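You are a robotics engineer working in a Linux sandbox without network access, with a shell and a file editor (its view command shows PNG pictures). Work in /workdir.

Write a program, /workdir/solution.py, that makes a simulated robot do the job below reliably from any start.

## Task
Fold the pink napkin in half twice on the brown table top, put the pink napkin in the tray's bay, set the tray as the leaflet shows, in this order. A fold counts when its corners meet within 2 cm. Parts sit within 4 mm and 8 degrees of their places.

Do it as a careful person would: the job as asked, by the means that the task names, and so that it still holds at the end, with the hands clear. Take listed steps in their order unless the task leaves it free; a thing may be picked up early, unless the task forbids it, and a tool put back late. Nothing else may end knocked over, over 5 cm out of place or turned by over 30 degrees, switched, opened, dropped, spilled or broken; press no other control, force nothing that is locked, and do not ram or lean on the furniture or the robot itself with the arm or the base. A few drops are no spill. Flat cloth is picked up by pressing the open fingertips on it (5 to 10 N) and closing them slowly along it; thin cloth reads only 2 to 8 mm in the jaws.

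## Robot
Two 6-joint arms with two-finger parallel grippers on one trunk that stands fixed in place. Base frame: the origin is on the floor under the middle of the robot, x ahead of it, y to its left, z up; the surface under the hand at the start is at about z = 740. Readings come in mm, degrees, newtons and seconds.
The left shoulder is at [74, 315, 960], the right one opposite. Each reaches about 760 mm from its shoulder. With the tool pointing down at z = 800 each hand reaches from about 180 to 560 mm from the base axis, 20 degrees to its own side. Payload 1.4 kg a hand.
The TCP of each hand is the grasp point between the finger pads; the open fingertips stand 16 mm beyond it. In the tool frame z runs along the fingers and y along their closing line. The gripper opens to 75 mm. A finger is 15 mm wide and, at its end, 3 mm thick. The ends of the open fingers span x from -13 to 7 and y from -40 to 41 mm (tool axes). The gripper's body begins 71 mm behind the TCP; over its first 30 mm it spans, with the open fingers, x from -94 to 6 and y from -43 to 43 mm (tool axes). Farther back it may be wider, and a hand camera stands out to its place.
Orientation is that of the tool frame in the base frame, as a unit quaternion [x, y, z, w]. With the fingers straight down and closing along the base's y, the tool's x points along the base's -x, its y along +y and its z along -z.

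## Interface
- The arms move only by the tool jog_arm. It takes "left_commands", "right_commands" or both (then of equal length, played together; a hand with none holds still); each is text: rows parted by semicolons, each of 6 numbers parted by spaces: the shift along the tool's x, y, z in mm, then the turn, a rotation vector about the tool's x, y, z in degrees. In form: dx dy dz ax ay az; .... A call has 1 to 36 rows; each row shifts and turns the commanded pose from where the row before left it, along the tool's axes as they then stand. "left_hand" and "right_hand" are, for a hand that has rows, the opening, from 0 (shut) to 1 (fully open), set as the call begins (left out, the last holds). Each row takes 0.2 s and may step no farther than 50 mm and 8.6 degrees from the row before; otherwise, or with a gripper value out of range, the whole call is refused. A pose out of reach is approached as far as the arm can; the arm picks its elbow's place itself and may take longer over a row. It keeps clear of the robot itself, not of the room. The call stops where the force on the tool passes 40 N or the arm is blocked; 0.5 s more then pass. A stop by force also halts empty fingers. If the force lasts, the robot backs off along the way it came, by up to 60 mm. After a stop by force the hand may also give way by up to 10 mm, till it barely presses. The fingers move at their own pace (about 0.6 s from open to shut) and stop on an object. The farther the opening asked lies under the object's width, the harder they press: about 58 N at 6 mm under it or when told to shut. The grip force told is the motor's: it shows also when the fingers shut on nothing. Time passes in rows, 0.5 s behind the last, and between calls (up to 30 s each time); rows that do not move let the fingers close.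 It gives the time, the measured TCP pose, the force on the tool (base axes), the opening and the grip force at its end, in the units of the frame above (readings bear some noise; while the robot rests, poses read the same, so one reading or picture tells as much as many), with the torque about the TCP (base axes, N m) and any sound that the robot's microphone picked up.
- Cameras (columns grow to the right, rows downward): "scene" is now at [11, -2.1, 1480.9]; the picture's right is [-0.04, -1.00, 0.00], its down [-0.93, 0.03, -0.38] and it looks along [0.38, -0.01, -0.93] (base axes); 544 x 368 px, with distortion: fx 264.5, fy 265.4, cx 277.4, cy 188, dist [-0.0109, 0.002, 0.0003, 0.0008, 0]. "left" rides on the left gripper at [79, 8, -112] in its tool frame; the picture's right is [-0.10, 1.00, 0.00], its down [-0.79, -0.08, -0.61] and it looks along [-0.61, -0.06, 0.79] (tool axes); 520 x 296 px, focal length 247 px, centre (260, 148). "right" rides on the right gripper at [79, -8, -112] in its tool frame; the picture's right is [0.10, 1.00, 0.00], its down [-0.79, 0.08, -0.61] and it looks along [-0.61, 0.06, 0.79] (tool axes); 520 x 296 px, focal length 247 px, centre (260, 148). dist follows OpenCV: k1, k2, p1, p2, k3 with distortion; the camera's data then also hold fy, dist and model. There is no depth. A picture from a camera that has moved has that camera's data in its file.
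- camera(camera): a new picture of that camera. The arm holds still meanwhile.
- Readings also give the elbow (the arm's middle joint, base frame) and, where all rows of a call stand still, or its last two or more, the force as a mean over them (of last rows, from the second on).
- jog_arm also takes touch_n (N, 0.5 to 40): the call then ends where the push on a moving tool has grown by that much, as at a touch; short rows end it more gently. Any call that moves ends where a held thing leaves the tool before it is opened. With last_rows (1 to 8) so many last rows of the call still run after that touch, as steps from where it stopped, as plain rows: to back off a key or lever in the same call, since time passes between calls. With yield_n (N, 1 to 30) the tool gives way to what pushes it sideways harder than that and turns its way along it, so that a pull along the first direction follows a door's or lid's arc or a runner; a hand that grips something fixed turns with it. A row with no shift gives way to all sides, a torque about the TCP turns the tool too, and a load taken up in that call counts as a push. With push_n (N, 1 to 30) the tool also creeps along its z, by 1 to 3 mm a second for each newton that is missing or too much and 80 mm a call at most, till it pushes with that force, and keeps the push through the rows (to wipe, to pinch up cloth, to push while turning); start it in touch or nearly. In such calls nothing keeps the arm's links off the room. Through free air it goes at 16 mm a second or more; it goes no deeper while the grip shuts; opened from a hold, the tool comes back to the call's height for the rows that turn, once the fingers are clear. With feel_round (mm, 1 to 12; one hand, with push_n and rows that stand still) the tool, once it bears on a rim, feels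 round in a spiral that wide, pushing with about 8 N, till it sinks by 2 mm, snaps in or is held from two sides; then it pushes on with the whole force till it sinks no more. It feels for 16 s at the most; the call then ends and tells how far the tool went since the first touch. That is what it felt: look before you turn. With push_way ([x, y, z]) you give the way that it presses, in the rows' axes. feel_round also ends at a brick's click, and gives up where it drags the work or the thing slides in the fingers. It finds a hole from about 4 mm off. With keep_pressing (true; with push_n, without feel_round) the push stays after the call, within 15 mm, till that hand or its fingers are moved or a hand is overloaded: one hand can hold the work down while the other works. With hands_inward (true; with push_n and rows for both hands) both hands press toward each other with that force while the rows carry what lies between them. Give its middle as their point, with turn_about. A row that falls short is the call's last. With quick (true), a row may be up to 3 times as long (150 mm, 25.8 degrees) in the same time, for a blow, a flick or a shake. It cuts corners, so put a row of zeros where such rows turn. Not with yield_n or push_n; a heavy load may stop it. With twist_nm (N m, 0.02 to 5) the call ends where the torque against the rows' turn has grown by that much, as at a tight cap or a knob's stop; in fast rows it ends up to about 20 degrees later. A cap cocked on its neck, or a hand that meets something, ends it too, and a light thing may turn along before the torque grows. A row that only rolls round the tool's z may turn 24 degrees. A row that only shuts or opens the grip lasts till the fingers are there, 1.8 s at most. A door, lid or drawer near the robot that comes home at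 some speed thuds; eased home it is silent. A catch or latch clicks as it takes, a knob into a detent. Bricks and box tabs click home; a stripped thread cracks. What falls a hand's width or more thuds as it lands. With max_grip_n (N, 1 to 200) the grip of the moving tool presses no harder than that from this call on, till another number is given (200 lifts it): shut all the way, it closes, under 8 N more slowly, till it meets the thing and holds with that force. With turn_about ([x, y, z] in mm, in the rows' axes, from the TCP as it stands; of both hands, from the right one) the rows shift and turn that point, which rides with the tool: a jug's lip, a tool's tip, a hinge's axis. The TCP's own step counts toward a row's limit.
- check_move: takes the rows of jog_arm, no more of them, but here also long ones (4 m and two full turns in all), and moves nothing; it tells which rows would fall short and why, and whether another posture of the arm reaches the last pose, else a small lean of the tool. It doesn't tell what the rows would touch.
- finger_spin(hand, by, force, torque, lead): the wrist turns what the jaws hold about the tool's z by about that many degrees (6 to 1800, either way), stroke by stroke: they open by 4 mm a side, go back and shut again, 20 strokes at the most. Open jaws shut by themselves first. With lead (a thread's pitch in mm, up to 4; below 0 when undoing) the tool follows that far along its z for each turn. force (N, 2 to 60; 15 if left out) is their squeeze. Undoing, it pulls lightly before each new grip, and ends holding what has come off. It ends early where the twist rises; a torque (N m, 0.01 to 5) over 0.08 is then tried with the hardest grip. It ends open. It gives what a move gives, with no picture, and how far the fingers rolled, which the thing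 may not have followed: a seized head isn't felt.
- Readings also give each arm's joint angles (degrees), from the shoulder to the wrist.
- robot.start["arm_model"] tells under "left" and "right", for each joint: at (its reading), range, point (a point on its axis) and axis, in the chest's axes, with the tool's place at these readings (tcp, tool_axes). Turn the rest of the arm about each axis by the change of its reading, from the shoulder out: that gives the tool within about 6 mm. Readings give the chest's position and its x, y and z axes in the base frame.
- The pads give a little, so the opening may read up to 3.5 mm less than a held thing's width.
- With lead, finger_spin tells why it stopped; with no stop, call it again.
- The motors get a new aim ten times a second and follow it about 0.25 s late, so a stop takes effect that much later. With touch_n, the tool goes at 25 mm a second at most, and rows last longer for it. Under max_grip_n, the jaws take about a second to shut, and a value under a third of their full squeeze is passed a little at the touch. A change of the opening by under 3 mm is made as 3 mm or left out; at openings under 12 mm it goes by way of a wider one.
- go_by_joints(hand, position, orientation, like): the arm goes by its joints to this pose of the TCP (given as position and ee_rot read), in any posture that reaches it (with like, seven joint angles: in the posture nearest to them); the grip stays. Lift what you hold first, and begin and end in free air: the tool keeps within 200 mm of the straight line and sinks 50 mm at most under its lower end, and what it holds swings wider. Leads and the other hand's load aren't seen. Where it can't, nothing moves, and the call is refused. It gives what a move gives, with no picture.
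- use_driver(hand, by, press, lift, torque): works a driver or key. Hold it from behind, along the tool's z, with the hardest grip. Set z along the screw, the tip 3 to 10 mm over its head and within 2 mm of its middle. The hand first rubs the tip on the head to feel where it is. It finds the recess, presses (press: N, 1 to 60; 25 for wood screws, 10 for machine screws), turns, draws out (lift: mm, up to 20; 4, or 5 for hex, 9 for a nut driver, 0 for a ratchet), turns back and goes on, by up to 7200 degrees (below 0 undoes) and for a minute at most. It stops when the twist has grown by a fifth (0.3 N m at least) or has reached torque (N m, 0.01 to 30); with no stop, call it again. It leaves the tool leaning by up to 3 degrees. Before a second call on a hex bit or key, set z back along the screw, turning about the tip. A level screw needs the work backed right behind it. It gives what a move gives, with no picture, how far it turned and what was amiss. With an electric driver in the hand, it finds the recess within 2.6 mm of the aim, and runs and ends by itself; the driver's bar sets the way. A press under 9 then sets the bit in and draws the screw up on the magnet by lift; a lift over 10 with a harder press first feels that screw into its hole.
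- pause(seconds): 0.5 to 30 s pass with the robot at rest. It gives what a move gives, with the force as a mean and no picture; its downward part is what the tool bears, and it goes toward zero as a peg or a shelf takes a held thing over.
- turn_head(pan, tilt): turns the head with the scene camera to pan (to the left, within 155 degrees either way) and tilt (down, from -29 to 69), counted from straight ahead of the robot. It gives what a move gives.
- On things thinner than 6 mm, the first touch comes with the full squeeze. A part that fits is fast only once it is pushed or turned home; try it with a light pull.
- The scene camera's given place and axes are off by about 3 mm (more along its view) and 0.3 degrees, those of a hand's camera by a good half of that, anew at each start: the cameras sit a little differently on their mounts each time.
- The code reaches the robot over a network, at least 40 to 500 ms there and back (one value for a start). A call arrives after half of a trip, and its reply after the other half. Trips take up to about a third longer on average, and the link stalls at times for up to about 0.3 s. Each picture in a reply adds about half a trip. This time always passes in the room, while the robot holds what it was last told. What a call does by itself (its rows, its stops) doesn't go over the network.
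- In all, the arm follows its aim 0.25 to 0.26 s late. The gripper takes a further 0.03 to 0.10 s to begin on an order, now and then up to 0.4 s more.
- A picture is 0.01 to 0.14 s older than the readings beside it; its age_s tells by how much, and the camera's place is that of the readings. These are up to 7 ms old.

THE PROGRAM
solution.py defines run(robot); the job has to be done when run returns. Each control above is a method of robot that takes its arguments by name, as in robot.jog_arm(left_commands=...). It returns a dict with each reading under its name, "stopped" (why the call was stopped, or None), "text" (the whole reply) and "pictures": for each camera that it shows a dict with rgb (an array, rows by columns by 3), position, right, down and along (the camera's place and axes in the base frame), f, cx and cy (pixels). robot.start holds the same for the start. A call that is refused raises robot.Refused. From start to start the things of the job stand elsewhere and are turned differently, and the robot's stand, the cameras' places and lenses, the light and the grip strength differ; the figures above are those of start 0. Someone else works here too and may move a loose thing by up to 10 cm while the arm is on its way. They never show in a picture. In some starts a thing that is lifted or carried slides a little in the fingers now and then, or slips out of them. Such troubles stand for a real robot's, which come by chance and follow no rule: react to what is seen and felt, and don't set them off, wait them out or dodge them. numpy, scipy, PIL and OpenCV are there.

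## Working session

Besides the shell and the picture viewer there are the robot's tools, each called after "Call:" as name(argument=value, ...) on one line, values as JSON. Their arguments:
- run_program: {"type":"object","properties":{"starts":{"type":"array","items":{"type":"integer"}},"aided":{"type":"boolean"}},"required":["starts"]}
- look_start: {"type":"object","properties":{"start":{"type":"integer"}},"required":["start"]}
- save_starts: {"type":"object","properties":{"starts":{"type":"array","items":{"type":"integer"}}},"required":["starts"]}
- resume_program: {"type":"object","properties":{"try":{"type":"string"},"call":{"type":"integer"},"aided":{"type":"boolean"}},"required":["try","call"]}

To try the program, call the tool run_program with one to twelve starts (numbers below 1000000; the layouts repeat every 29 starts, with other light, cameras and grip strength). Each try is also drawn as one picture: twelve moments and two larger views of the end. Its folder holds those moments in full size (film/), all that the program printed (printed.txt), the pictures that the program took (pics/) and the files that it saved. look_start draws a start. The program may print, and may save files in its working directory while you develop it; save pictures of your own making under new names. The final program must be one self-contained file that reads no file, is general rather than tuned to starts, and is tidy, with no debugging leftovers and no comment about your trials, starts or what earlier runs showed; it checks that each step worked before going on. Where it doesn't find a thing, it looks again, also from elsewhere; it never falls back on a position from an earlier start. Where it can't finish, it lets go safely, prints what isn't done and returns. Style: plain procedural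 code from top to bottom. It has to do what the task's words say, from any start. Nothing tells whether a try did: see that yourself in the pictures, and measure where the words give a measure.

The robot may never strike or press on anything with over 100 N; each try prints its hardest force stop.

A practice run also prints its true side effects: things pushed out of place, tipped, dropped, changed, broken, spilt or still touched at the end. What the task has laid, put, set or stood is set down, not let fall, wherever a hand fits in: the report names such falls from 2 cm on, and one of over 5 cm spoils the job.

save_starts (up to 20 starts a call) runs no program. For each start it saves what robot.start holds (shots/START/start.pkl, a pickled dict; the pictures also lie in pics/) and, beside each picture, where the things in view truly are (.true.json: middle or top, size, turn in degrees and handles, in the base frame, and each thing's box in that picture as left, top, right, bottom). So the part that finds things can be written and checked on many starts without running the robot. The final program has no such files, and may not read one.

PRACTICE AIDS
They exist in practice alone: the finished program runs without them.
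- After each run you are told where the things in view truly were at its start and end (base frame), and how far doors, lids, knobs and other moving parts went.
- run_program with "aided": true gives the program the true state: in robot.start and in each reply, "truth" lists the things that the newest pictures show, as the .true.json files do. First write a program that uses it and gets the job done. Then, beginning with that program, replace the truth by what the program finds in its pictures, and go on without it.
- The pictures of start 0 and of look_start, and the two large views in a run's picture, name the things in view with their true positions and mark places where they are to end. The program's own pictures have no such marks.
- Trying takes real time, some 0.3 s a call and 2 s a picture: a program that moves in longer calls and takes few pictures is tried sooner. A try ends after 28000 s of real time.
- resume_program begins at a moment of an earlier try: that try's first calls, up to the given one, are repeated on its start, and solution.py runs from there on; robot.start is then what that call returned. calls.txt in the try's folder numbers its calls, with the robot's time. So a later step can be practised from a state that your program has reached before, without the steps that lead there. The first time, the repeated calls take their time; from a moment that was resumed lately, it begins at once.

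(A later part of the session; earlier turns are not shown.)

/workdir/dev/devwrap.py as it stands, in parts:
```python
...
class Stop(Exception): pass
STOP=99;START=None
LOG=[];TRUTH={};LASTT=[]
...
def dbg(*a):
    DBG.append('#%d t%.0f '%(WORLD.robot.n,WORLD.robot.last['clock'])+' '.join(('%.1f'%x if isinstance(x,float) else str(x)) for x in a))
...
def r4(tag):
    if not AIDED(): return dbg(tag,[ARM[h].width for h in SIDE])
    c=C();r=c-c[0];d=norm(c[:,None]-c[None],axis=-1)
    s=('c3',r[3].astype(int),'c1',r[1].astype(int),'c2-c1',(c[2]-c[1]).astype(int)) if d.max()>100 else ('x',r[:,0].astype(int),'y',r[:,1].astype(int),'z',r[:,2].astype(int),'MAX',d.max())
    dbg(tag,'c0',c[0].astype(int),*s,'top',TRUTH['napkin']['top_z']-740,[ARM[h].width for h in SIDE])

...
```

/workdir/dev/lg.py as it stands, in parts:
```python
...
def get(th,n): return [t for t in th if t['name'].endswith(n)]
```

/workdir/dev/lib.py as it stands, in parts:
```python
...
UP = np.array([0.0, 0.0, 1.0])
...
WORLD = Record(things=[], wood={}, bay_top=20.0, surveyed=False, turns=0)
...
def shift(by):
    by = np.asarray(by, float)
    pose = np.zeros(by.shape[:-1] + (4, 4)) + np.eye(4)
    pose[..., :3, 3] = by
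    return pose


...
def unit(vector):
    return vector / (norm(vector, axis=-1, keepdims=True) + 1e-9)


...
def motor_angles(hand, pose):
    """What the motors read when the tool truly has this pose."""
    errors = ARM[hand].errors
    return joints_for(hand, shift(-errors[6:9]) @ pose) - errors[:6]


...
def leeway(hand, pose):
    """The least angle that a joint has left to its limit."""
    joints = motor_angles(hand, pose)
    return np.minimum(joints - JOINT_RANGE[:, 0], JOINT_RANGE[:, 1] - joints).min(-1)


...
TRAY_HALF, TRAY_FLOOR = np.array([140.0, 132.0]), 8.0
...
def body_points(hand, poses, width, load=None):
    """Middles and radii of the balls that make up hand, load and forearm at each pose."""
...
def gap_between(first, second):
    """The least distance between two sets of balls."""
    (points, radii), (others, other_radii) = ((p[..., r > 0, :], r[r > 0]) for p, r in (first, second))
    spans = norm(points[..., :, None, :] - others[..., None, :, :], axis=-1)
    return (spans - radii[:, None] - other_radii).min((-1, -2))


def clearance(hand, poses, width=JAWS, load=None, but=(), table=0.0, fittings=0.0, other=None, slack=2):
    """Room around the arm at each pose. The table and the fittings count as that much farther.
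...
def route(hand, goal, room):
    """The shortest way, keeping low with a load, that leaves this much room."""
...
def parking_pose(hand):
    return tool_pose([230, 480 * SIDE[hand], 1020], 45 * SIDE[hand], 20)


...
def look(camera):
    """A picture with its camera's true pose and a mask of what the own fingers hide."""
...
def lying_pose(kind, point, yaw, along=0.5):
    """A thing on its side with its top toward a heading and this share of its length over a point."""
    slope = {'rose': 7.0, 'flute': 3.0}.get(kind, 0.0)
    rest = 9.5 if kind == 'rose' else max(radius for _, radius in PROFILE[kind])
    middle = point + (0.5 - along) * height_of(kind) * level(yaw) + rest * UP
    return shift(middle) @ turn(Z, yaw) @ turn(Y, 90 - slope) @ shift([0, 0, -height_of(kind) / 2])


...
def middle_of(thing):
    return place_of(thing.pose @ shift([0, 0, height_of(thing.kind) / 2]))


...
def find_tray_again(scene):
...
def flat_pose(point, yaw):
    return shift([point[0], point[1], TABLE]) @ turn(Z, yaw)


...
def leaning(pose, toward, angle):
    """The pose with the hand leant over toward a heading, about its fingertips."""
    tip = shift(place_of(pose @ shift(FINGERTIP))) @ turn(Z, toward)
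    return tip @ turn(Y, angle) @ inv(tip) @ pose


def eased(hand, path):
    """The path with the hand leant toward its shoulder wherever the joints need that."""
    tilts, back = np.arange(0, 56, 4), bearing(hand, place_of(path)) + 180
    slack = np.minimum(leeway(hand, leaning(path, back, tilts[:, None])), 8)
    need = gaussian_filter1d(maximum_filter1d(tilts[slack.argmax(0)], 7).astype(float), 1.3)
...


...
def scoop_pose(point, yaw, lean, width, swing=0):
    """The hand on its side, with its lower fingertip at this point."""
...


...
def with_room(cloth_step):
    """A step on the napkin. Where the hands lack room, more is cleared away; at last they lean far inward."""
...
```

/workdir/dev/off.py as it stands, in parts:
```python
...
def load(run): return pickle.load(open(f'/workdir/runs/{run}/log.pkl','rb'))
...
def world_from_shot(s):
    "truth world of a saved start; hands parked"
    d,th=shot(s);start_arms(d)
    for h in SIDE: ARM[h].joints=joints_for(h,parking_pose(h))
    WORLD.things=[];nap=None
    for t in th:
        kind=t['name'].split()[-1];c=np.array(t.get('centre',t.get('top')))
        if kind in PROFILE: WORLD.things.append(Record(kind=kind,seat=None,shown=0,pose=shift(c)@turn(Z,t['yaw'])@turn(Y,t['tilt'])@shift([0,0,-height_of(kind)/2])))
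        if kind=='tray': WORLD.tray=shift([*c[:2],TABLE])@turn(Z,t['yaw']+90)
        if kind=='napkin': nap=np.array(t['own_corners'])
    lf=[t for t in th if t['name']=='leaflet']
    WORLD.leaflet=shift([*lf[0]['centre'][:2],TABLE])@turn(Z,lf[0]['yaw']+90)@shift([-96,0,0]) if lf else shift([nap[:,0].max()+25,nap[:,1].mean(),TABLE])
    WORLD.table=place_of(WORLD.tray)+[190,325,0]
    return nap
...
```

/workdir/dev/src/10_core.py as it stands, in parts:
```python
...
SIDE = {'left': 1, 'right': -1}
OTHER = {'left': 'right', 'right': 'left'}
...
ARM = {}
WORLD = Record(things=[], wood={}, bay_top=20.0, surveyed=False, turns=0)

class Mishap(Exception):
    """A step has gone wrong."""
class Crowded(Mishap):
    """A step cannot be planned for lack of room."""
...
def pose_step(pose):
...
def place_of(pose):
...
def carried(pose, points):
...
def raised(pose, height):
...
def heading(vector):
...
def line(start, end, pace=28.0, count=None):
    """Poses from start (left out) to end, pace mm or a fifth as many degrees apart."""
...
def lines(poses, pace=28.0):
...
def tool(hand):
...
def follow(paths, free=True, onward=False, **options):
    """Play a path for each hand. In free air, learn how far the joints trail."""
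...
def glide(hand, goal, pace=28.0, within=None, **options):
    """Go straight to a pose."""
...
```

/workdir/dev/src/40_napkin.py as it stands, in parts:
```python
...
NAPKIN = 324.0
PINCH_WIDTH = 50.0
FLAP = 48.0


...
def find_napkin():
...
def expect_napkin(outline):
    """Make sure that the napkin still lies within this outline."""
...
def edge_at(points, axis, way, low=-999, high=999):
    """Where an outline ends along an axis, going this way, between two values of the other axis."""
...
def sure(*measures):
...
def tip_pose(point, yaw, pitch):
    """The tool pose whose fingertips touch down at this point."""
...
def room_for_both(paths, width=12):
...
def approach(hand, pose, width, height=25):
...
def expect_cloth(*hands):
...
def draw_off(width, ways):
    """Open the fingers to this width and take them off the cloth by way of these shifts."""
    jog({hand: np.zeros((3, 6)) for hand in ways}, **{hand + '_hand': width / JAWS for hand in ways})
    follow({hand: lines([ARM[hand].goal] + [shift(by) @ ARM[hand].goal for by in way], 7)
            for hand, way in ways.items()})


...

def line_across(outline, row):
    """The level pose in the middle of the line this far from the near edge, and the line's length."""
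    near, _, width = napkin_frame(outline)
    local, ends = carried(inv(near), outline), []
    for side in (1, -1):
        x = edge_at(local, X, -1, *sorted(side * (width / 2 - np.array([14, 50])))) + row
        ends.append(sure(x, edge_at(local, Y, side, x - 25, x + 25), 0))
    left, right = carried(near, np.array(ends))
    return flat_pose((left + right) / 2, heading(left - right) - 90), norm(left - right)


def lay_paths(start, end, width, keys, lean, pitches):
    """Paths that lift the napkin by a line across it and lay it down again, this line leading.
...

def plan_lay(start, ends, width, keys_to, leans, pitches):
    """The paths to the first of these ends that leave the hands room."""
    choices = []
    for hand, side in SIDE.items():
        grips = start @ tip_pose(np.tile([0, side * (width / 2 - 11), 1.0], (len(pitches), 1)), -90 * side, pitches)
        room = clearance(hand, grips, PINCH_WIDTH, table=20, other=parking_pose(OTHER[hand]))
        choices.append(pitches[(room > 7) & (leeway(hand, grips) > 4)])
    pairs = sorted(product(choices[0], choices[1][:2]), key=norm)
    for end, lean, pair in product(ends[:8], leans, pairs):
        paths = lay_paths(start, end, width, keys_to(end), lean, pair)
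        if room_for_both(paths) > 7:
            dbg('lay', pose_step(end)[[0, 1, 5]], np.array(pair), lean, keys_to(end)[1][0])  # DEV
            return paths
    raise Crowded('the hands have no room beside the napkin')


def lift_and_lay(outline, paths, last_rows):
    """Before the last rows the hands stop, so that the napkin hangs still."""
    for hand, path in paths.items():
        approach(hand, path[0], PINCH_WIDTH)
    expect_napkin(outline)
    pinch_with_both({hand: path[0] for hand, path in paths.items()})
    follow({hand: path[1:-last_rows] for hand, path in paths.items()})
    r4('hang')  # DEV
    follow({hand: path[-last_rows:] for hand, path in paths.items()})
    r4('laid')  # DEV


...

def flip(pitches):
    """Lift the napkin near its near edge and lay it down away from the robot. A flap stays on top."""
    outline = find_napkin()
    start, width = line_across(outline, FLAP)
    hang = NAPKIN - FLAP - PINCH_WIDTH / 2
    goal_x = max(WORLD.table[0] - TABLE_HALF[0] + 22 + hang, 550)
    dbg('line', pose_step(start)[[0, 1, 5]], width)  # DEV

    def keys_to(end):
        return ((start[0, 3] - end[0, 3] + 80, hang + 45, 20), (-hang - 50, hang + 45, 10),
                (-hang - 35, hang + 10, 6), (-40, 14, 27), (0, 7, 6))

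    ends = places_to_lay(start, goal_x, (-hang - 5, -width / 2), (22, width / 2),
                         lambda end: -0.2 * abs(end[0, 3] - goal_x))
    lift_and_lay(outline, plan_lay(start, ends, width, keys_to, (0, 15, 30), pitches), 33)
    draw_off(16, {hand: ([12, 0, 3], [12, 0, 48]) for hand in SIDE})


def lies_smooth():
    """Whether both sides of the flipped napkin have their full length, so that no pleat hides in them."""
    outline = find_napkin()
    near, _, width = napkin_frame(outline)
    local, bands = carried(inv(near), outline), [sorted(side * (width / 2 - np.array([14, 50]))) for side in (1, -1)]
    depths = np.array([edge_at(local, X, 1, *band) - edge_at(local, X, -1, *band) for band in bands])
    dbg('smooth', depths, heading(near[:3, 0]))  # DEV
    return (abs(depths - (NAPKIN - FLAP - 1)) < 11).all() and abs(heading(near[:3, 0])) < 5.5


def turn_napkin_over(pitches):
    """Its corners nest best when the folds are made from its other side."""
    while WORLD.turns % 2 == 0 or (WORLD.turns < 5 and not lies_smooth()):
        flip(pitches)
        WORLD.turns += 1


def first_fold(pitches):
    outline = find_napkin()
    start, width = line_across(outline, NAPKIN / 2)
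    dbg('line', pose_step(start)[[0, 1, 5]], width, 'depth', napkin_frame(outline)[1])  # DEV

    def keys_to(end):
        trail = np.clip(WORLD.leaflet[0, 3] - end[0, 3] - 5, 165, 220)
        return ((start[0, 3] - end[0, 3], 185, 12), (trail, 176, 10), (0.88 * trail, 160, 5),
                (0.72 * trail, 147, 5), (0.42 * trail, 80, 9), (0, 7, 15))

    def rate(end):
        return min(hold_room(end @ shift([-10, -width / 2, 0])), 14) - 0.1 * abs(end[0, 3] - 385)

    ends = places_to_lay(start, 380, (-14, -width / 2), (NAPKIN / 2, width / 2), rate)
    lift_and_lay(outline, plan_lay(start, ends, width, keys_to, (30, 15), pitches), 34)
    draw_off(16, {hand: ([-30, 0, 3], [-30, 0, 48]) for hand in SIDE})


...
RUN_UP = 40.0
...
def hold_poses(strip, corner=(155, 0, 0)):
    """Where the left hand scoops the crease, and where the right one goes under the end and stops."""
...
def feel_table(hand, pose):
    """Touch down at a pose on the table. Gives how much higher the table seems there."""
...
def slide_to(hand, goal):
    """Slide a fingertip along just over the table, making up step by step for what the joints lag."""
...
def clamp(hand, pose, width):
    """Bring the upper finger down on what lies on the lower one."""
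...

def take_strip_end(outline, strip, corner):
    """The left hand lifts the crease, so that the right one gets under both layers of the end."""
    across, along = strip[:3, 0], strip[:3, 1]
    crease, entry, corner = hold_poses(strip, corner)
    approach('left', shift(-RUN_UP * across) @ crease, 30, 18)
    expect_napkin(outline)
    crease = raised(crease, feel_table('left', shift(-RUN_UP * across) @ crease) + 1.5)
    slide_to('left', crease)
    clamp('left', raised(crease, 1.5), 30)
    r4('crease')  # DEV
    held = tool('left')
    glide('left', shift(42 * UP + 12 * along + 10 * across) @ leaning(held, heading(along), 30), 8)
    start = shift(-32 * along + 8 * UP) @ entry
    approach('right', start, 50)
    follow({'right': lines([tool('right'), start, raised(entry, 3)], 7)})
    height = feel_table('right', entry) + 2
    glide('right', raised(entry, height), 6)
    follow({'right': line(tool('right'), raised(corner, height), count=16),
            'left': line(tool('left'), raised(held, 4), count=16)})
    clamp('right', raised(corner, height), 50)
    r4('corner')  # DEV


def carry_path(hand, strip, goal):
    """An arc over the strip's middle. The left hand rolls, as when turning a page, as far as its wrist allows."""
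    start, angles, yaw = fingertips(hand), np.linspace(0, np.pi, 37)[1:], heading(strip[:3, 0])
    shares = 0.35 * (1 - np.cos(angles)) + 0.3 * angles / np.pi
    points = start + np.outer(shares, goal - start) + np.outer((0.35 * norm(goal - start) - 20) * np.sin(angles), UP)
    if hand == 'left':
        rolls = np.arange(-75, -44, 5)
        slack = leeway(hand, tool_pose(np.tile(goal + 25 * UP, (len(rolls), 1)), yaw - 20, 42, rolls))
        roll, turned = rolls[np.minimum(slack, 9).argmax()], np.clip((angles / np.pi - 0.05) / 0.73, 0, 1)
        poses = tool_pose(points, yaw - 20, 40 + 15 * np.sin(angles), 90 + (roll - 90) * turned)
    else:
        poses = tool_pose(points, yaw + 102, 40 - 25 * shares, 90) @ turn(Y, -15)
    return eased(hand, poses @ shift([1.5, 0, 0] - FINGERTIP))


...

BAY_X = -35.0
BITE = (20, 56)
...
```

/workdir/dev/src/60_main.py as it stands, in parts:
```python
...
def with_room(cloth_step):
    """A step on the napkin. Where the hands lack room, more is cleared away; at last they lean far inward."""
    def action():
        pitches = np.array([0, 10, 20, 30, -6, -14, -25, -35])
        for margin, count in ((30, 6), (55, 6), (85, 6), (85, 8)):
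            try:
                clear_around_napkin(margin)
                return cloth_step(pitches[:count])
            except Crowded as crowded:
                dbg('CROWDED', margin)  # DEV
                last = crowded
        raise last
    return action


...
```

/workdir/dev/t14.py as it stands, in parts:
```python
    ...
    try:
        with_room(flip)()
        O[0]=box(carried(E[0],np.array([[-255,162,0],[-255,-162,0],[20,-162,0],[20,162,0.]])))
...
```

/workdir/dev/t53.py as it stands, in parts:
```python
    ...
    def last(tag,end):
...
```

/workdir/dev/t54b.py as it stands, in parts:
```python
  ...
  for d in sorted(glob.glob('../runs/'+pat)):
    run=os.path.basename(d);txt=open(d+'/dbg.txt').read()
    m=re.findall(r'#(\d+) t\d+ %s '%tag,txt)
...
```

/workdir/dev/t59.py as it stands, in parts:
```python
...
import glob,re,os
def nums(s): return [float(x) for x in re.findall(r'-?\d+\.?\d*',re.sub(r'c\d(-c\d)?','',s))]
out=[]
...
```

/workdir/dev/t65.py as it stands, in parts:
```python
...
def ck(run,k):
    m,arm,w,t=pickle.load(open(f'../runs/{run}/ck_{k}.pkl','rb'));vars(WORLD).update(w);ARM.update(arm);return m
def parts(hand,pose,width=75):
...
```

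View /tmp/m.png

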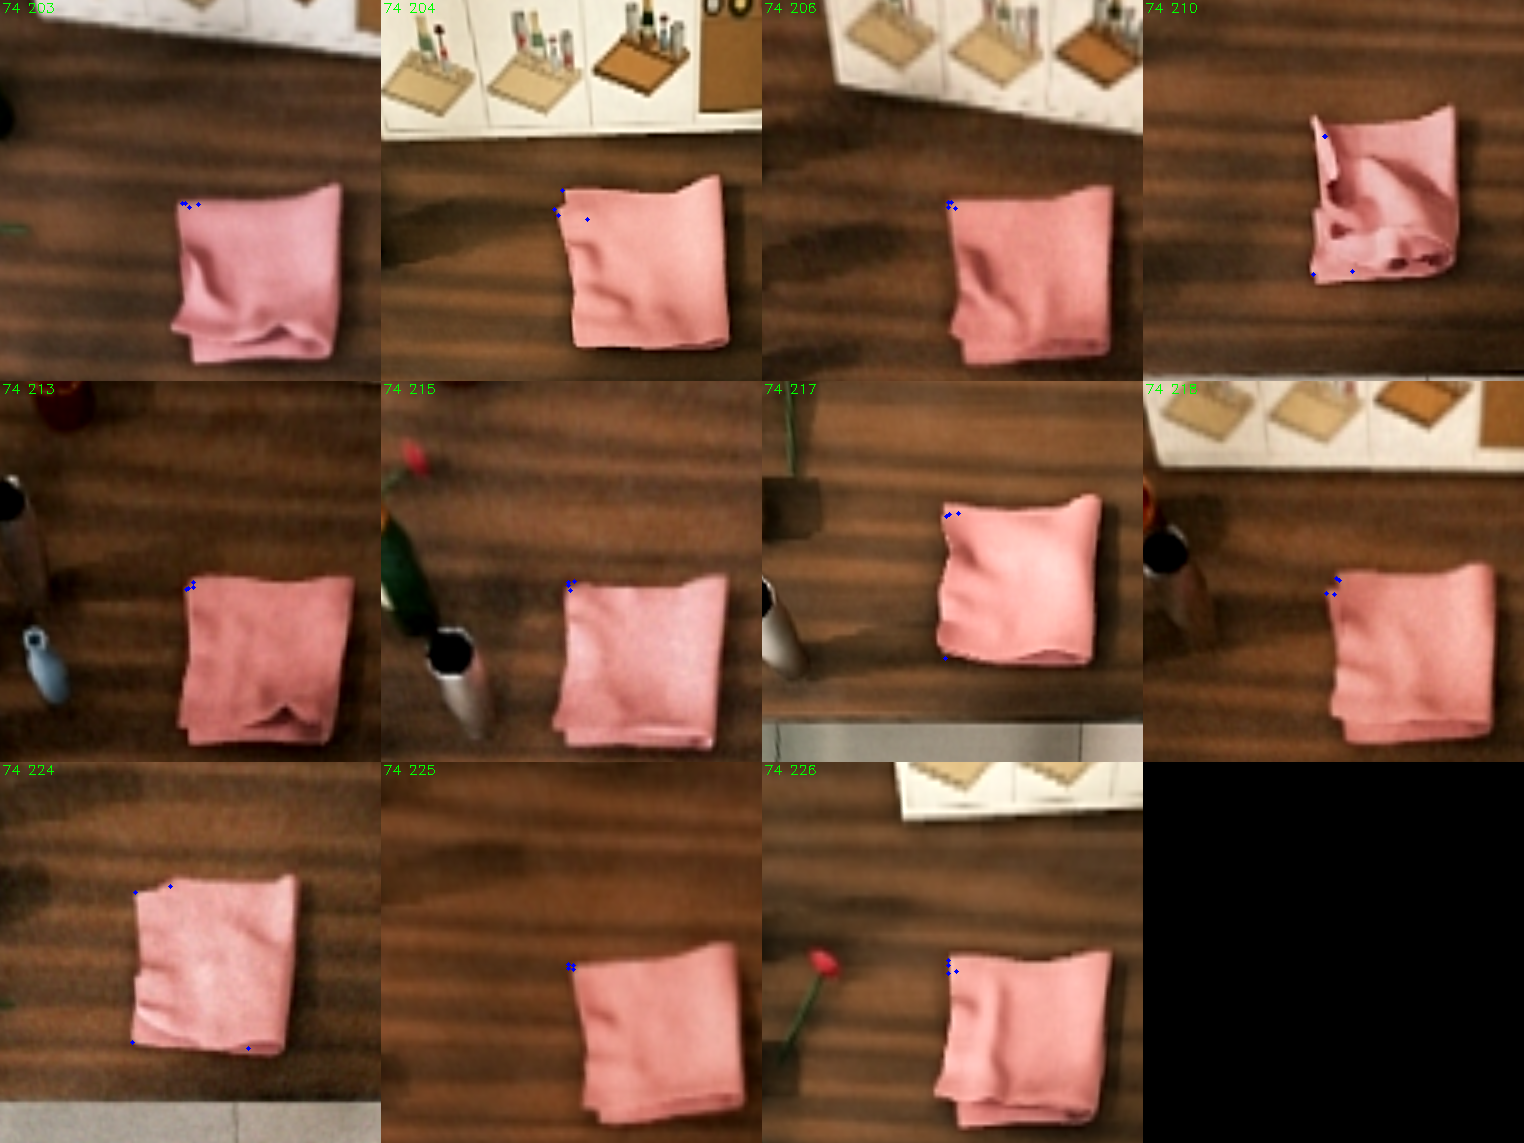

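```bash
cd /workdir/dev; cat > t66.py <<'E'
from off import *
import glob,re,os
def nums(s): return np.array([float(x) for x in re.findall(r'-?\d+\.?\d*',re.sub(r'c\d(-c\d)?','',s))])
def cs(n): c0=n[:3];c1=c0+n[6:9];return np.array([c0,c1,c1+n[9:12],c0+n[3:6]])
for d in sorted(sum((glob.glob('../runs/'+g) for g in sys.argv[1:]),[])):
    run=os.path.basename(d);T=open(d+'/dbg.txt').read().split('\n')
    def first(tag):
        l=[l for l in T if (' '+tag+' ') in l];return (int(l[0].split()[0][1:]),nums(l[0].split(tag)[1])) if l else (None,None)
    n,_=first('still')
    if n is None: continue
    calls=[e for e in load(run) if e[3] is not None]
    c=np.array([t for t in calls[n][2]['truth'] if t['name'].endswith('napkin')][0]['own_corners'])
    _,p=first('pinched');_,h=first('hang');_,l=first('laid');_,lay=first('lay');_,ln=first('line')
    if l is None: continue
    u=unit(c[3]-c[0]+c[2]-c[1]);mv=(cs(p)-c)@u
    print(run[1:3],run[9:].rjust(3),'pit',lay[3:6].astype(int),'move L %3d %3d R %3d %3d'%(mv[0],mv[3],mv[1],mv[2]),'w',p[-2:],'hang z',h[[5,11]].astype(int),'laid',l[[3,9]].astype(int),'c1x',int(l[6]))
E
python3 t66.py '069*' '070*' '074*'
```

```text
69   0 pit [0 0 0] move L  28 -22 R  20 -18 w [2.2 1.8] hang z [-220 -226] laid [-219 -214] c1x -4
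69  12 pit [-6  0  0] move L  25 -23 R  16 -22 w [1.6 2.3] hang z [-224 -225] laid [-220 -220] c1x 3
69 146 pit [0 0 0] move L  21 -25 R  22 -17 w [1.9 1.9] hang z [-186 -224] laid [-188 -212] c1x 8
69 148 pit [0 0 0] move L  22 -27 R  29 -21 w [2.3 2. ] hang z [-190 -227] laid [-186 -219] c1x 5
69 150 pit [0 0 0] move L  27 -17 R  22 -19 w [1.8 2.2] hang z [-218 -223] laid [-220 -217] c1x 9
69 155 pit [0 0 0] move L  23 -21 R  22 -20 w [2.2 2.2] hang z [-220 -223] laid [-216 -219] c1x -5
69 160 pit [0 0 0] move L  33 -12 R  23 -17 w [1.7 1.7] hang z [-222 -223] laid [-215 -219] c1x -10
69 164 pit [-6  0  0] move L  24 -19 R  24 -18 w [2.2 1.8] hang z [-222 -221] laid [-224 -214] c1x -5
69  18 pit [-25  10   0] move L  31  -9 R  23 -61 w [1.7 2.3] hang z [-218 -210] laid [-210 -209] c1x -6
69   2 pit [0 0 0] move L  27 -18 R  22 -19 w [2.2 2.2] hang z [-220 -225] laid [-219 -220] c1x -4
69  20 pit [0 0 0] move L  28 -19 R  21 -19 w [2.2 1.8] hang z [-218 -222] laid [-221 -212] c1x 1
69   4 pit [0 0 0] move L  26 -20 R  17 -19 w [2. 2.] hang z [-221 -225] laid [-221 -220] c1x -17
70 180 pit [0 0 0] move L  28 -20 R  24 -14 w [2.3 1.8] hang z [-225 -222] laid [-224 -207] c1x -3
70 181 pit [0 0 0] move L  29 -18 R  21 -17 w [2.2 2. ] hang z [-225 -224] laid [-219 -219] c1x -2
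70 182 pit [0 0 0] move L  26 -20 R  19 -20 w [1.8 2.1] hang z [-222 -223] laid [-218 -216] c1x -2
70 183 pit [-6  0  0] move L  25 -19 R  19 -19 w [2.1 2.1] hang z [-224 -223] laid [-223 -220] c1x -5
70 185 pit [0 0 0] move L  29 -21 R  19 -21 w [2.3 2.2] hang z [-218 -227] laid [-221 -223] c1x -3
70 187 pit [-6  0  0] move L  24 -19 R  24 -17 w [2.2 2.2] hang z [-225 -223] laid [-224 -220] c1x -25
70 188 pit [-14   0  30] move L  30 -14 R  18 -19 w [1.4 2.2] hang z [-230 -221] laid [-207 -215] c1x 1
70 190 pit [0 0 0] move L  27  -8 R  24 -18 w [1.9 2.4] hang z [-224 -225] laid [-215 -220] c1x -7
70 191 pit [-6  0  0] move L  27 -26 R  22 -18 w [1.6 1.9] hang z [-220 -222] laid [-218 -214] c1x -12
70 195 pit [0 0 0] move L  25 -18 R  19 -19 w [2.2 1.8] hang z [-226 -222] laid [-226 -205] c1x 6
70 196 pit [0 0 0] move L  26 -18 R  22 -18 w [2.3 1.9] hang z [-224 -222] laid [-222 -205] c1x 2
74 203 pit [0 0 0] move L  18 -29 R  23 -19 w [1.8 1.8] hang z [-192 -227] laid [-190 -201] c1x -10
74 204 pit [0 0 0] move L  19 -25 R  31 -17 w [2.3 2. ] hang z [-190 -223] laid [-187 -214] c1x 17
74 206 pit [0 0 0] move L  35 -17 R  21 -18 w [2.3 2.3] hang z [-223 -226] laid [-223 -219] c1x -7
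74 210 pit [0 0 0] move L  24 -25 R  29 -19 w [2.4 2.1] hang z [-193 -224] laid [-189 -218] c1x 15
74 212 pit [-14   0   0] move L  27 -13 R  21 -19 w [1.8 2.2] hang z [-217 -223] laid [-212 -216] c1x -9
74 213 pit [0 0 0] move L  28 -17 R  23 -18 w [2.2 2.2] hang z [-218 -223] laid [-221 -217] c1x -12
74 215 pit [-6  0  0] move L  25 -19 R  16 -21 w [1.9 2.2] hang z [-224 -224] laid [-223 -218] c1x -10
74 217 pit [30  0  0] move L  28 -24 R  22 -19 w [8.3 1.8] hang z [-224 -222] laid [-194 -211] c1x -6
74 218 pit [0 0 0] move L  27 -18 R  20 -19 w [2.2 2.2] hang z [-221 -223] laid [-222 -218] c1x -16
74 224 pit [0 0 0] move L  18 -26 R  17 -21 w [2.2 1.8] hang z [-193 -224] laid [-191 -206] c1x 16
74 225 pit [0 0 0] move L  29 -17 R  16 -20 w [2.4 1.9] hang z [-223 -221] laid [-223 -201] c1x 0
74 226 pit [0 0 0] move L  28 -19 R  24 -17 w [2.2 2.2] hang z [-223 -223] laid [-221 -221] c1x -10
```

```bash
cd /workdir/dev; cp -r src src_074; cat > t67.py <<'E'
from off import *
world_from_shot(2);WORLD.things=[]
for y0 in (-110,-40,40):
  q=flat_pose([365,y0],0);across,along=q[:3,0],q[:3,1]
  for hold in ([16,22,0],[16,36,0]):
    held=q@scoop_pose(np.array(hold,float),-20,40,12)
    for lift,ln in ((0,0),(0,30),(50,0),(50,30)):
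      Lp=shift(lift*UP+lift/4*(along+across))@leaning(held,90,ln)
      o=[]
      for yaw,lean,swing in ((102,40,-15),(102,52,-15),(90,52,0),(90,60,0),(100,60,-10),(90,52,-15)):
        R=q@scoop_pose([81,38,2],yaw,lean,50,swing)
        g=gap_between(body_points('left',Lp[None],12),body_points('right',R[None],50))[0]
        o.append('%3d/%2d/%2d'%(g,leeway('right',R),clearance('right',R[None],50,table=20,other=parking_pose('left'))[0]))
      print(y0,hold[1],lift,ln,'Llee %d'%leeway('left',Lp),*o)
for yaw,lean,swing in ((102,40,-15),(102,52,-15),(90,52,0),(90,60,0),(100,60,-10),(90,52,-15)):
    o=[]
    for tx,ty in ((350,-225),(500,-225),(350,-425),(500,-425)):
        R=flat_pose([tx-35-81,ty-81],0)@scoop_pose([81,38,10],yaw,lean,50,swing)
        o.append('%d/%d'%(leeway('right',R),leeway('right',eased('right',np.array([R]*3))[0])))
    print(yaw,lean,swing,o,R[:3,:3].round(2).tolist())
E
python3 t67.py
```

```text
-110 22 0 0 Llee 62 -17/51/22 -15/39/22   1/37/22   4/29/22  -2/29/22 -20/45/22
-110 22 0 30 Llee 42   5/51/22  28/39/22  30/37/22  44/29/22  46/29/22   1/45/22
-110 22 50 0 Llee 61  -7/51/22   9/39/22   2/37/22  20/29/22  25/29/22 -10/45/22
-110 22 50 30 Llee 50  25/51/22  48/39/22  48/37/22  64/29/22  67/29/22  20/45/22
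-110 36 0 0 Llee 62 -16/51/22  -9/39/22   8/37/22  11/29/22   8/29/22 -14/45/22
-110 36 0 30 Llee 40  19/51/22  42/39/22  42/37/22  57/29/22  60/29/22  14/45/22
-110 36 50 0 Llee 60  -2/51/22  18/39/22  11/37/22  29/29/22  35/29/22  -4/45/22
-110 36 50 30 Llee 47  37/51/22  59/39/22  59/37/22  76/29/22  78/29/22  32/45/22
-40 22 0 0 Llee 56 -17/55/22 -15/43/22   1/40/22   4/33/22  -2/33/22 -20/51/22
-40 22 0 30 Llee 31   5/55/22  28/43/22  30/40/22  44/33/22  46/33/22   1/51/22
-40 22 50 0 Llee 56  -7/55/22   9/43/22   2/40/22  20/33/22  25/33/22 -10/51/22
-40 22 50 30 Llee 35  25/55/22  48/43/22  48/40/22  64/33/22  67/33/22  20/51/22
-40 36 0 0 Llee 53 -16/55/22  -9/43/22   8/40/22  11/33/22   8/33/22 -14/51/22
-40 36 0 30 Llee 29  19/55/22  42/43/22  42/40/22  57/33/22  60/33/22  14/51/22
-40 36 50 0 Llee 52  -2/55/22  18/43/22  11/40/22  29/33/22  35/33/22  -4/51/22
-40 36 50 30 Llee 33  37/55/22  59/43/22  59/40/22  76/33/22  78/33/22  32/51/22
40 22 0 0 Llee 38 -17/59/22 -15/48/22   1/45/22   4/38/22  -2/39/22 -20/58/22
40 22 0 30 Llee 19   5/59/22  28/48/22  30/45/22  44/38/22  46/39/22   1/58/22
40 22 50 0 Llee 38  -7/59/22   9/48/22   2/45/22  20/38/22  25/39/22 -10/58/22
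40 22 50 30 Llee 22  25/59/22  48/48/22  48/45/22  64/38/22  67/39/22  20/58/22
40 36 0 0 Llee 36 -16/59/22  -9/48/22   8/45/22  11/38/22   8/39/22 -14/58/22
40 36 0 30 Llee 18  19/59/22  42/48/22  42/45/22  57/38/22  60/39/22  14/58/22
40 36 50 0 Llee 36  -2/59/22  18/48/22  11/45/22  29/38/22  35/39/22  -4/58/22
40 36 50 30 Llee 20  37/59/22  59/48/22  59/45/22  76/38/22  78/39/22  32/58/22
102 40 -15 ['42/42', '45/45', '23/23', '3/12'] [[-0.98, -0.16, 0.12], [-0.04, 0.75, 0.66], [-0.2, 0.64, -0.74]]
102 52 -15 ['36/36', '34/34', '5/10', '-19/8'] [[-0.99, -0.13, 0.09], [-0.0, 0.6, 0.8], [-0.16, 0.79, -0.59]]
90 52 0 ['39/39', '25/25', '2/11', '-21/15'] [[-1.0, -0.0, 0.0], [0.0, 0.62, 0.79], [-0.0, 0.79, -0.62]]
90 60 0 ['33/33', '16/16', '-9/8', '-28/9'] [[-1.0, -0.0, 0.0], [0.0, 0.5, 0.87], [-0.0, 0.87, -0.5]]
100 60 -10 ['33/33', '19/19', '-8/9', '-28/11'] [[-1.0, -0.09, 0.02], [-0.02, 0.49, 0.87], [-0.09, 0.87, -0.49]]
90 52 -15 ['34/34', '34/34', '15/15', '0/8'] [[-0.97, -0.0, 0.26], [0.2, 0.62, 0.76], [-0.16, 0.79, -0.59]]
```

```bash
cd /workdir/dev; cat > /tmp/ed.py <<'E'
import re
p='src/40_napkin.py';s=open(p).read()
def rep(a,b):
    global s
    assert s.count(a)==1,(s.count(a),a)
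    s=s.replace(a,b)
def between(a,b,new):
    global s
    i=s.index(a);j=s.index(b,i) if b else len(s)
    s=s[:i]+new+s[j:]
rep("FLAP = 48.0\n","FLAPS = (42.0, 45.0)\n")
rep('''def line_across(outline, row):
    """The level pose in the middle of the line this far from the near edge, and the line's length."""''','''def line_across(outline, rows):
    """The level pose in the middle of a line, and its length. Its ends lie this far from the near edge."""''')
rep("    for side in (1, -1):\n        x = edge_at(local, X, -1, *sorted","    for side, row in zip((1, -1), rows):\n        x = edge_at(local, X, -1, *sorted")
between('def plan_lay(','def lift_and_lay(','''def plan_lay(start, ends, width, keys_to, leans, pitches):
    """Paths that leave the hands room. Of ends, leans and pitches, the first ones are the best."""
    choices = []
    for hand, side in SIDE.items():
        grips = start @ tip_pose(np.tile([0, side * (width / 2 - 11), 1.0], (len(pitches), 1)), -90 * side, pitches)
        room = clearance(hand, np.array([grips, raised(grips, 25)]), PINCH_WIDTH, table=20,
                         other=parking_pose(OTHER[hand]), slack=3)
        choices.append(pitches[room.min(0) > 7])
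    options = product(enumerate(ends[:8]), enumerate(leans), product(choices[0], choices[1][:2]))
    for (_, end), (_, lean), pair in sorted(options, key=lambda one: one[0][0] + 3 * one[1][0] + norm(one[2]) / 4):
        paths = lay_paths(start, end, width, keys_to(end), lean, pair)
        if room_for_both(paths) > 7:
            dbg('lay', pose_step(end)[[0, 1, 5]], np.array(pair), lean, keys_to(end)[1][0])  # DEV
            return paths
    raise Crowded('the hands have no room beside the napkin')


''')
rep('''def flip(pitches):
    """Lift the napkin near its near edge and lay it down away from the robot. A flap stays on top."""
    outline = find_napkin()
    start, width = line_across(outline, FLAP)
    hang = NAPKIN - FLAP - PINCH_WIDTH / 2
''','''def turn_napkin_over(pitches):
    """Its corners nest best when the folds are made from its other side.

    It is lifted close to its near edge and laid down away from the robot. A flap stays on top.
    """
    outline = find_napkin()
    start, width = line_across(outline, FLAPS)
    hang = 251
''')
between('def lies_smooth(','def first_fold(','')
rep("line_across(outline, NAPKIN / 2)","line_across(outline, [NAPKIN / 2] * 2)")
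between('def take_strip_end(','def carry_path(','''def lift_near_edge(outline, frame, grip):
    """The left hand scoops the near edge and lifts it. Gives the pose at which it took hold."""
    across, along = frame[:3, 0], frame[:3, 1]
    approach('left', shift(-RUN_UP * across) @ grip, 30, 18)
    expect_napkin(outline)
    grip = raised(grip, feel_table('left', shift(-RUN_UP * across) @ grip) + 1.5)
    slide_to('left', grip)
    clamp('left', raised(grip, 1.5), 30)
    r4('crease')  # DEV
    held = tool('left')
    glide('left', shift(42 * UP + 12 * along + 10 * across) @ leaning(held, heading(along), 30), 8)
    return held


def reach_under(outside, entry, grip, left_goal):
    """The right hand goes under all layers of the lifted end, and takes them as the left one comes down."""
    start = shift(outside + 8 * UP) @ entry
    approach('right', start, 50)
    peep('before')  # DEV
    follow({'right': lines([tool('right'), start, raised(entry, 3)], 7)})
    height = feel_table('right', entry) + 2
    glide('right', raised(entry, height), 6)
    follow({'right': line(tool('right'), raised(grip, height), count=16),
            'left': line(tool('left'), left_goal, count=16)})
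    peep('under')  # DEV
    clamp('right', raised(grip, height), 50)
    r4('corner')  # DEV


''')
rep("    take_strip_end(outline, strip, corner)\n","""    crease_grip, entry, corner_grip = hold_poses(strip, corner)
    reach_under(-32 * along, entry, corner_grip, raised(lift_near_edge(outline, strip, crease_grip), 4))
""")
between('BAY_X = -35.0',None,'''BAY = np.array([-35.0, 0, TRAY_FLOOR])
BITE = 38.0


def drag_path(grip, goal):
    """Into line with the bay and low over its wall, so that the napkin trails flat behind its crease."""
    along = WORLD.tray[:3, 1]
    run, high = place_of(grip - goal) @ along, raised(goal, 12)
    keys = [grip, shift(30 * UP - 25 * along) @ grip, shift(0.55 * run * along) @ high, shift(50 * along) @ high, goal]
    return eased('right', lines(keys, 9))


def lies_in_bay(outline):
    return np.percentile(carried(inv(WORLD.tray), outline)[:, Y], 90) < TRAY_HALF[Y]


def put_napkin_in_bay():
    """The left hand lifts the folded corner; the right one takes the middle of the crease and draws it in."""
    outline = find_napkin()
    find_tray_again(look('scene'))
    if lies_in_bay(outline):
        return
    right = sure(edge_at(outline, Y, -1))[0]
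    near, far = sure(*(edge_at(outline, X, way, right + 45, right + 120) for way in (-1, 1)))
    edge, crease = sure(edge_at(outline, X, -1, right + 20, right + 55), edge_at(outline, Y, -1, near + 50, far - 50))
    corner, middle = flat_pose([edge - 4, right], 0), flat_pose([(near + far) / 2 - 3, crease], 0)
    dbg('quarter', place_of(corner), place_of(middle), far - near, edge_at(outline, Y, 1) - crease)  # DEV
    across, along = corner[:3, 0], corner[:3, 1]
    grip = middle @ scoop_pose([0, BITE, 0], 96, 50, 50, -8)
    held = lift_near_edge(outline, corner, corner @ scoop_pose([16, 28, 0], -20, 40, 30))
    reach_under(-(BITE + 14) * along, grip, grip, raised(leaning(held, 90, 30), 10))
    draw_off(16, {'left': (-32 * across + 4 * UP, -40 * across + 60 * UP)})
    r4('alone')  # DEV

    goal = WORLD.tray @ shift(BAY + [0, -NAPKIN / 4 - 3, 17]) @ inv(middle) @ grip @ shift([0, -19, 0])
    follow({'right': drag_path(tool('right'), goal)})
    expect_cloth('right')
    r4('there')  # DEV
    draw_off(46, {'right': (8 * UP - 34 * along, 60 * UP - 40 * along)})
    WORLD.bay_top = 36.0
    if not lies_in_bay(find_napkin()):
        raise Mishap('the napkin has not come into the bay')
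''')
rep('''    follow({hand: lines([ARM[hand].goal] + [shift(by) @ ARM[hand].goal for by in way], 7)
            for hand, way in ways.items()})''','''    paths = {hand: lines([ARM[hand].goal] + [shift(by) @ ARM[hand].goal for by in way], 7) for hand, way in ways.items()}
    follow({hand: eased(hand, path) if leeway(hand, path).min() < 1 else path for hand, path in paths.items()})''')
open(p,'w').write(s)
p='src/60_main.py';s=open(p).read()
rep("np.array([0, 10, 20, 30, -6, -14, -25, -35])","np.array([0, -6, 10, -14, -25, 20, -35, 30])")
rep("((30, 6), (55, 6), (85, 6), (85, 8))","((30, 3), (55, 4), (85, 4), (85, 6), (85, 8))")
rep("at last they lean far inward","at last they lean farther")
open(p,'w').write(s)
p='src/10_core.py';s=open(p).read()
rep(", turns=0","")
open(p,'w').write(s)
E
python3 /tmp/ed.py; cat >> devwrap.py <<'E'
PEEP=False
def peep(tag):
    if PEEP: look('right');dbg('PEEP',tag)
E
sed -i 's/with_room(flip)/with_room(turn_napkin_over)/' t14.py; ./build.sh dev none.py; (python3 t14.py $(seq 0 14) > /tmp/a.txt &  python3 t14.py $(seq 15 28) > /tmp/b.txt; wait); cat /tmp/a.txt /tmp/b.txt
```

```text
0 ro>333,623 lay[549 111  0][0 0]0/-301 lay[379 119  0][0 0]30/220 hold 14 4s
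1 bo>453,315 sl>301,509 lay[510 17 -3][0 0]0/-301 lay[380 32  0][0 0]30/172 hold 15 4s
2 lay[549 -37  1][0 0]0/-301 lay[379 -34  1][-6 0]30/220 hold 16 1s
3 sl>264,568 bo>562,372 ro>437,449 lay[549 85  0][0 0]0/-301 lay[380 77  0][-6 0]30/216 hold 15 7s
4 lay[592 -3  0][0 0]0/-301 lay[380 20  0][0 0]30/220 hold 16 0s
5 fl>561,263 bo>549,389 lay[547 -13  0][0 0]0/-301 lay[380 -21  0][0 0]30/196 hold 16 6s
6 bo>378,411 lay[592 52  0][0 0]0/-301 lay[379 67  0][0 0]30/220 hold 16 1s
7 fl>544,597 va>440,633 bo>343,478 lay[549 111  1][0 0]0/-301 lay[379 113  1][0 0]30/220 hold 15 6s
8 sl>393,493 lay[592 -5  0][-6 0]0/-301 lay[380 18  0][0 0]30/220 hold 16 7s
9 bo>571,255 ro>494,357 lay[549 -88  0][-6 0]0/-301 lay[379 -81  0][0 0]30/220 hold 16 5s
10 fl>584,335 va>411,407 ro>489,369 lay[549 -88  0][-6 0]0/-301 lay[379 -81  0][0 0]30/220 hold 16 8s
11 fl>357,521 lay[549 61  0][0 0]0/-301 lay[379 69  0][0 0]30/220 hold 14 5s
12 lay[592 -55  0][-6 0]0/-301 lay[380 -31  0][0 0]30/220 hold 16 0s
13 fl>595,308 va>615,418 lay[549 -30  0][0 0]0/-301 lay[380 -32  0][-6 0]30/220 hold 16 6s
14 bo>636,228 ro>538,431 lay[592 -72  0][0 0]0/-301 lay[380 -81  0][-6 0]30/220 hold 16 5s
15 fl>456,469 bo>225,474 lay[510  4  0][0 0]0/-301 lay[360 -3  0][0 0]30/179 hold 7 7s
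16 bo>658,384 ro>357,452 lay[592 11  0][0 0]0/-301 fl>564,498 lay[379 18  0][0 0]30/220 hold 16 7s
17 ro>354,355 lay[550 -96  0][-6 0]15/-301 lay[379 -80  0][-6 0]30/220 hold 14 5s
18 bo>400,455 lay[592  6  0][0 0]0/-301 lay[380 14  0][0 0]30/220 hold 14 2s
19 lay[ 549 -105  0][-6 0]0/-301 lay[380 -89  0][-6 0]15/201 hold 10 2s
20 bo>557,534 lay[549 55  2][0 0]0/-301 lay[379 64  2][0 0]30/220 hold 16 1s
21 lay[592 -2  0][-6 0]0/-301 lay[380 22  0][0 0]30/220 hold 16 1s
22 fl>590,389 bo>683,463 ro>476,551 lay[592 111  0][0 0]0/-301 lay[379 118  0][ 0 10]30/220 hold 16 8s
23 va>425,429 fl>519,381 ro>426,226 lay[549 -88  0][0 0]0/-301 lay[379 -80  0][0 0]30/220 hold 14 7s
24 lay[549 -41  0][-6 0]0/-301 lay[379 -34  0][-6 0]30/220 hold 15 0s
25 ro>461,436 lay[549 11  0][-6 0]0/-301 lay[379 27  0][-6 0]30/220 hold 16 4s
26 bo>519,297 lay[549 -48  0][0 0]0/-301 lay[379 -32  0][0 0]30/220 hold 14 2s
27 sl>485,400 ro>381,504 lay[509 -30  0][0 0]0/-301 lay[379 -14  0][0 0]30/170 hold 15 7s
28 sl>434,574 bo>647,379 ro>499,535 lay[592 61  0][-6 0]0/-301 lay[379 68  0][0 0]30/220 hold 16 7s
```

```bash
cd /workdir/dev; sed -i 's/, -NAPKIN \/ 4 - 3, 17\]/, -NAPKIN \/ 4 - 3, 20]/' src/40_napkin.py
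python3 - <<'E'
s=open('devwrap.py').read()
s=s.replace("            s.n+=1\n","            if s.last['clock']>CAP: raise Stop()\n            s.n+=1\n").replace("STOP=99;","CAP=1e9;STOP=99;")
open('devwrap.py','w').write(s)
E
cat > t68.py <<'E'
# transfer feasibility in all layouts, kinematic fake
from off import *
L.r4=L.checkpoint=L.peep=lambda *a:0
L.dbg=lambda *a:0
def box(nap): return np.concatenate([np.linspace(a,b,60) for a,b in zip(nap,np.roll(nap,-1,0))])
def run(s):
    O=[box(world_from_shot(s))];out=[];E=[];WORLD.bay_top=20
    for t in WORLD.things:
        if t.kind=='rose': t.pose=lying_pose('rose',middle_of(t)*[1,1,0]+740*UP,60)
    L.find_napkin=lambda:O[0]
    def dbg(*a):
        if a[0]=='lay': E.append(flat_pose(a[1],a[1][2]))
    L.dbg=dbg;ll,do=L.lift_and_lay,L.draw_off;L.lift_and_lay=L.draw_off=lambda *a:0
    def mv(t,p): t.pose=p.goal
    L.move_thing=mv
    with_room(turn_napkin_over)()
    O[0]=box(carried(E[0],np.array([[-255,162,0],[-255,-162,0],[20,-162,0],[20,162,0.]])))
    with_room(first_fold)();L.lift_and_lay,L.draw_off=ll,do
    pull=np.clip(E[1][1,3]-162+NAPKIN-110,22,110)
    O[0]=box(carried(E[1],np.array([[-12,160-pull,0],[-12,-pull,0],[148,-pull,0],[148,160-pull,0.]])))
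    worst={}
    def follow(paths,free=True,onward=False,**o):
        for h,p in paths.items():
            p=np.array(p);w=o.get(h+'_hand',ARM[h].width/75)*75;ARM[h].width=max(w,3)
            c=clearance(h,p,ARM[h].width,table=20,fittings=0,slack=-99).min();k=(h,sys._getframe(1).f_code.co_name)
            a=worst.get(k,(99,99));worst[k]=(min(a[0],int(c)),min(a[1],int(leeway(h,p).min())))
            ARM[h].joints=motor_angles(h,p[-1]);ARM[h].goal=p[-1]
        return True
    def jog(rows,**o):
        for h in rows: ARM[h].width=max(3,75*o.get(h+'_hand',ARM[h].width/75))
    L.follow=follow;L.jog=jog;L.find_tray_again=L.look=L.expect_napkin=lambda *a:0;L.feel_table=lambda h,p:(follow({h:[p]}),0)[1]
    try: put_napkin_in_bay()
    except Mishap as m:
        if 'come into' not in str(m): out.append(str(m))
    if not all(any(route(h,parking_pose(h),r) for r in (25,15,8,0,-8)) for h in SIDE): out.append('nopark')
    return '%d %s %s %s'%(s,place_of(WORLD.tray)[:2],out,{k:v for k,v in worst.items() if v[0]<8 or v[1]<4})
from multiprocessing import Pool
with Pool(2,maxtasksperchild=1) as P:
    for r in P.imap(run,range(29)): print(r,flush=True)
E
./build.sh dev none.py; python3 t68.py
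```

```text
multiprocessing.pool.RemoteTraceback: 
"""
Traceback (most recent call last):
  File "/workdir/dev/t68.py", line 32, in run
    try: put_napkin_in_bay()
         ~~~~~~~~~~~~~~~~~^^
  File "/workdir/dev/lib.py", line 1563, in put_napkin_in_bay
    held = lift_near_edge(outline, corner, corner @ scoop_pose([16, 28, 0], -20, 40, 30))
  File "/workdir/dev/lib.py", line 1453, in lift_near_edge
    slide_to('left', grip)
    ~~~~~~~~^^^^^^^^^^^^^^
  File "/workdir/dev/lib.py", line 1428, in slide_to
    dbg('  slide', I(place_of(pose - tool(hand))))  # DEV
                   ^
NameError: name 'I' is not defined
"""

The above exception was the direct cause of the following exception:

Traceback (most recent call last):
  File "/workdir/dev/t68.py", line 39, in <module>
    for r in P.imap(run,range(29)): print(r,flush=True)
             ~~~~~~^^^^^^^^^^^^^^^
NameError: name 'I' is not defined
```

```bash
cd /workdir/dev; sed -i 's/^L.r4=L.checkpoint=L.peep=/L.I=L.r4=L.checkpoint=L.peep=/' t68.py; python3 t68.py
```

```text
0 [ 400. -225.] [] {('left', 'draw_off'): (3, 19), ('right', 'draw_off'): (-3, 24)}
1 [ 350. -325.] [] {('left', 'draw_off'): (6, 31), ('right', 'draw_off'): (-3, 7)}
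2 [ 450. -375.] [] {('left', 'draw_off'): (5, 32), ('right', 'draw_off'): (-2, 12)}
3 [ 350. -275.] [] {('left', 'draw_off'): (5, 27), ('right', 'draw_off'): (-3, 16)}
4 [ 500. -325.] [] {('left', 'draw_off'): (6, 31), ('right', 'draw_off'): (-3, 11)}
5 [ 400. -375.] [] {('left', 'draw_off'): (6, 31), ('right', 'draw_off'): (-3, 11)}
6 [ 500. -275.] [] {('left', 'draw_off'): (6, 29), ('right', 'draw_off'): (-3, 12)}
7 [ 450. -225.] [] {('left', 'draw_off'): (5, 20), ('right', 'draw_off'): (-3, 19)}
8 [ 500. -325.] [] {('left', 'draw_off'): (6, 31), ('right', 'draw_off'): (-3, 11)}
9 [ 450. -425.] [] {('right', 'draw_off'): (0, 13)}
10 [ 450. -425.] [] {('right', 'draw_off'): (0, 13)}
11 [ 400. -275.] [] {('left', 'draw_off'): (5, 29), ('right', 'draw_off'): (-3, 13)}
12 [ 500. -375.] [] {('left', 'glide'): (7, 36), ('left', 'draw_off'): (6, 32), ('right', 'draw_off'): (-2, 12)}
13 [ 450. -375.] [] {('left', 'draw_off'): (6, 32), ('right', 'draw_off'): (-2, 12)}
14 [ 500. -425.] [] {('right', 'draw_off'): (0, 13)}
15 [ 350. -325.] [] {('left', 'travel'): (1, 22), ('left', '<lambda>'): (1, 52), ('left', 'slide_to'): (7, 53), ('left', 'reach_under'): (6, 33), ('left', 'draw_off'): (-9, 29), ('right', 'draw_off'): (-3, 7)}
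16 [ 500. -325.] [] {('left', 'draw_off'): (6, 31), ('right', 'draw_off'): (-3, 11)}
17 [ 400. -425.] [] {('right', 'draw_off'): (-1, 12)}
18 [ 500. -325.] [] {('left', 'draw_off'): (6, 31), ('right', 'draw_off'): (-3, 11)}
19 [ 400. -425.] [] {('left', 'glide'): (2, 48), ('left', 'reach_under'): (2, 44), ('left', 'draw_off'): (4, 42), ('right', 'draw_off'): (-1, 12)}
20 [ 450. -275.] [] {('right', 'draw_off'): (-3, 8)}
21 [ 500. -325.] [] {('left', 'draw_off'): (6, 31), ('right', 'draw_off'): (-3, 11)}
22 [ 500. -225.] [] {('left', 'draw_off'): (3, 19), ('right', 'draw_off'): (-3, 12)}
23 [ 400. -425.] [] {('right', 'draw_off'): (-1, 12)}
24 [ 450. -375.] [] {('left', 'draw_off'): (6, 32), ('right', 'draw_off'): (-2, 12)}
25 [ 400. -325.] [] {('left', 'draw_off'): (6, 31), ('right', 'draw_off'): (-3, 3)}
26 [ 400. -375.] [] {('left', 'draw_off'): (6, 32), ('right', 'draw_off'): (-3, 11)}
27 [ 350. -375.] [] {('left', 'draw_off'): (6, 31), ('right', 'draw_off'): (-3, 10)}
28 [ 500. -275.] [] {('left', 'draw_off'): (5, 29), ('right', 'draw_off'): (-3, 12)}
```

```bash
cd /workdir/dev; sed -i "s/(-32 \* across + 4 \* UP, -40 \* across + 60 \* UP)/(-28 * across + 4 * UP, -28 * across + 45 * UP)/" src/40_napkin.py; ./exp.sh "" none.py "STOP=4;PEEP=True;CAP=560"; python3 t68.py | grep "left" | cut -c1-200; tail -3 ../solution.py
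```

```text
0 [ 400. -225.] [] {('left', 'draw_off'): (7, 21), ('right', 'draw_off'): (-3, 24)}
7 [ 450. -225.] [] {('left', 'draw_off'): (7, 22), ('right', 'draw_off'): (-3, 19)}
12 [ 500. -375.] [] {('left', 'glide'): (7, 36), ('right', 'draw_off'): (-2, 12)}
15 [ 350. -325.] [] {('left', 'travel'): (1, 22), ('left', '<lambda>'): (1, 52), ('left', 'slide_to'): (7, 53), ('left', 'reach_under'): (6, 33), ('left', 'draw_off'): (-6, 30), ('right', 'draw_off'):
19 [ 400. -425.] [] {('left', 'glide'): (2, 48), ('left', 'reach_under'): (2, 44), ('left', 'draw_off'): (5, 43), ('right', 'draw_off'): (-1, 12)}
22 [ 500. -225.] [] {('left', 'draw_off'): (7, 21), ('right', 'draw_off'): (-3, 12)}
    if PEEP: look('right');dbg('PEEP',tag)

STOP=4;PEEP=True;CAP=560
```

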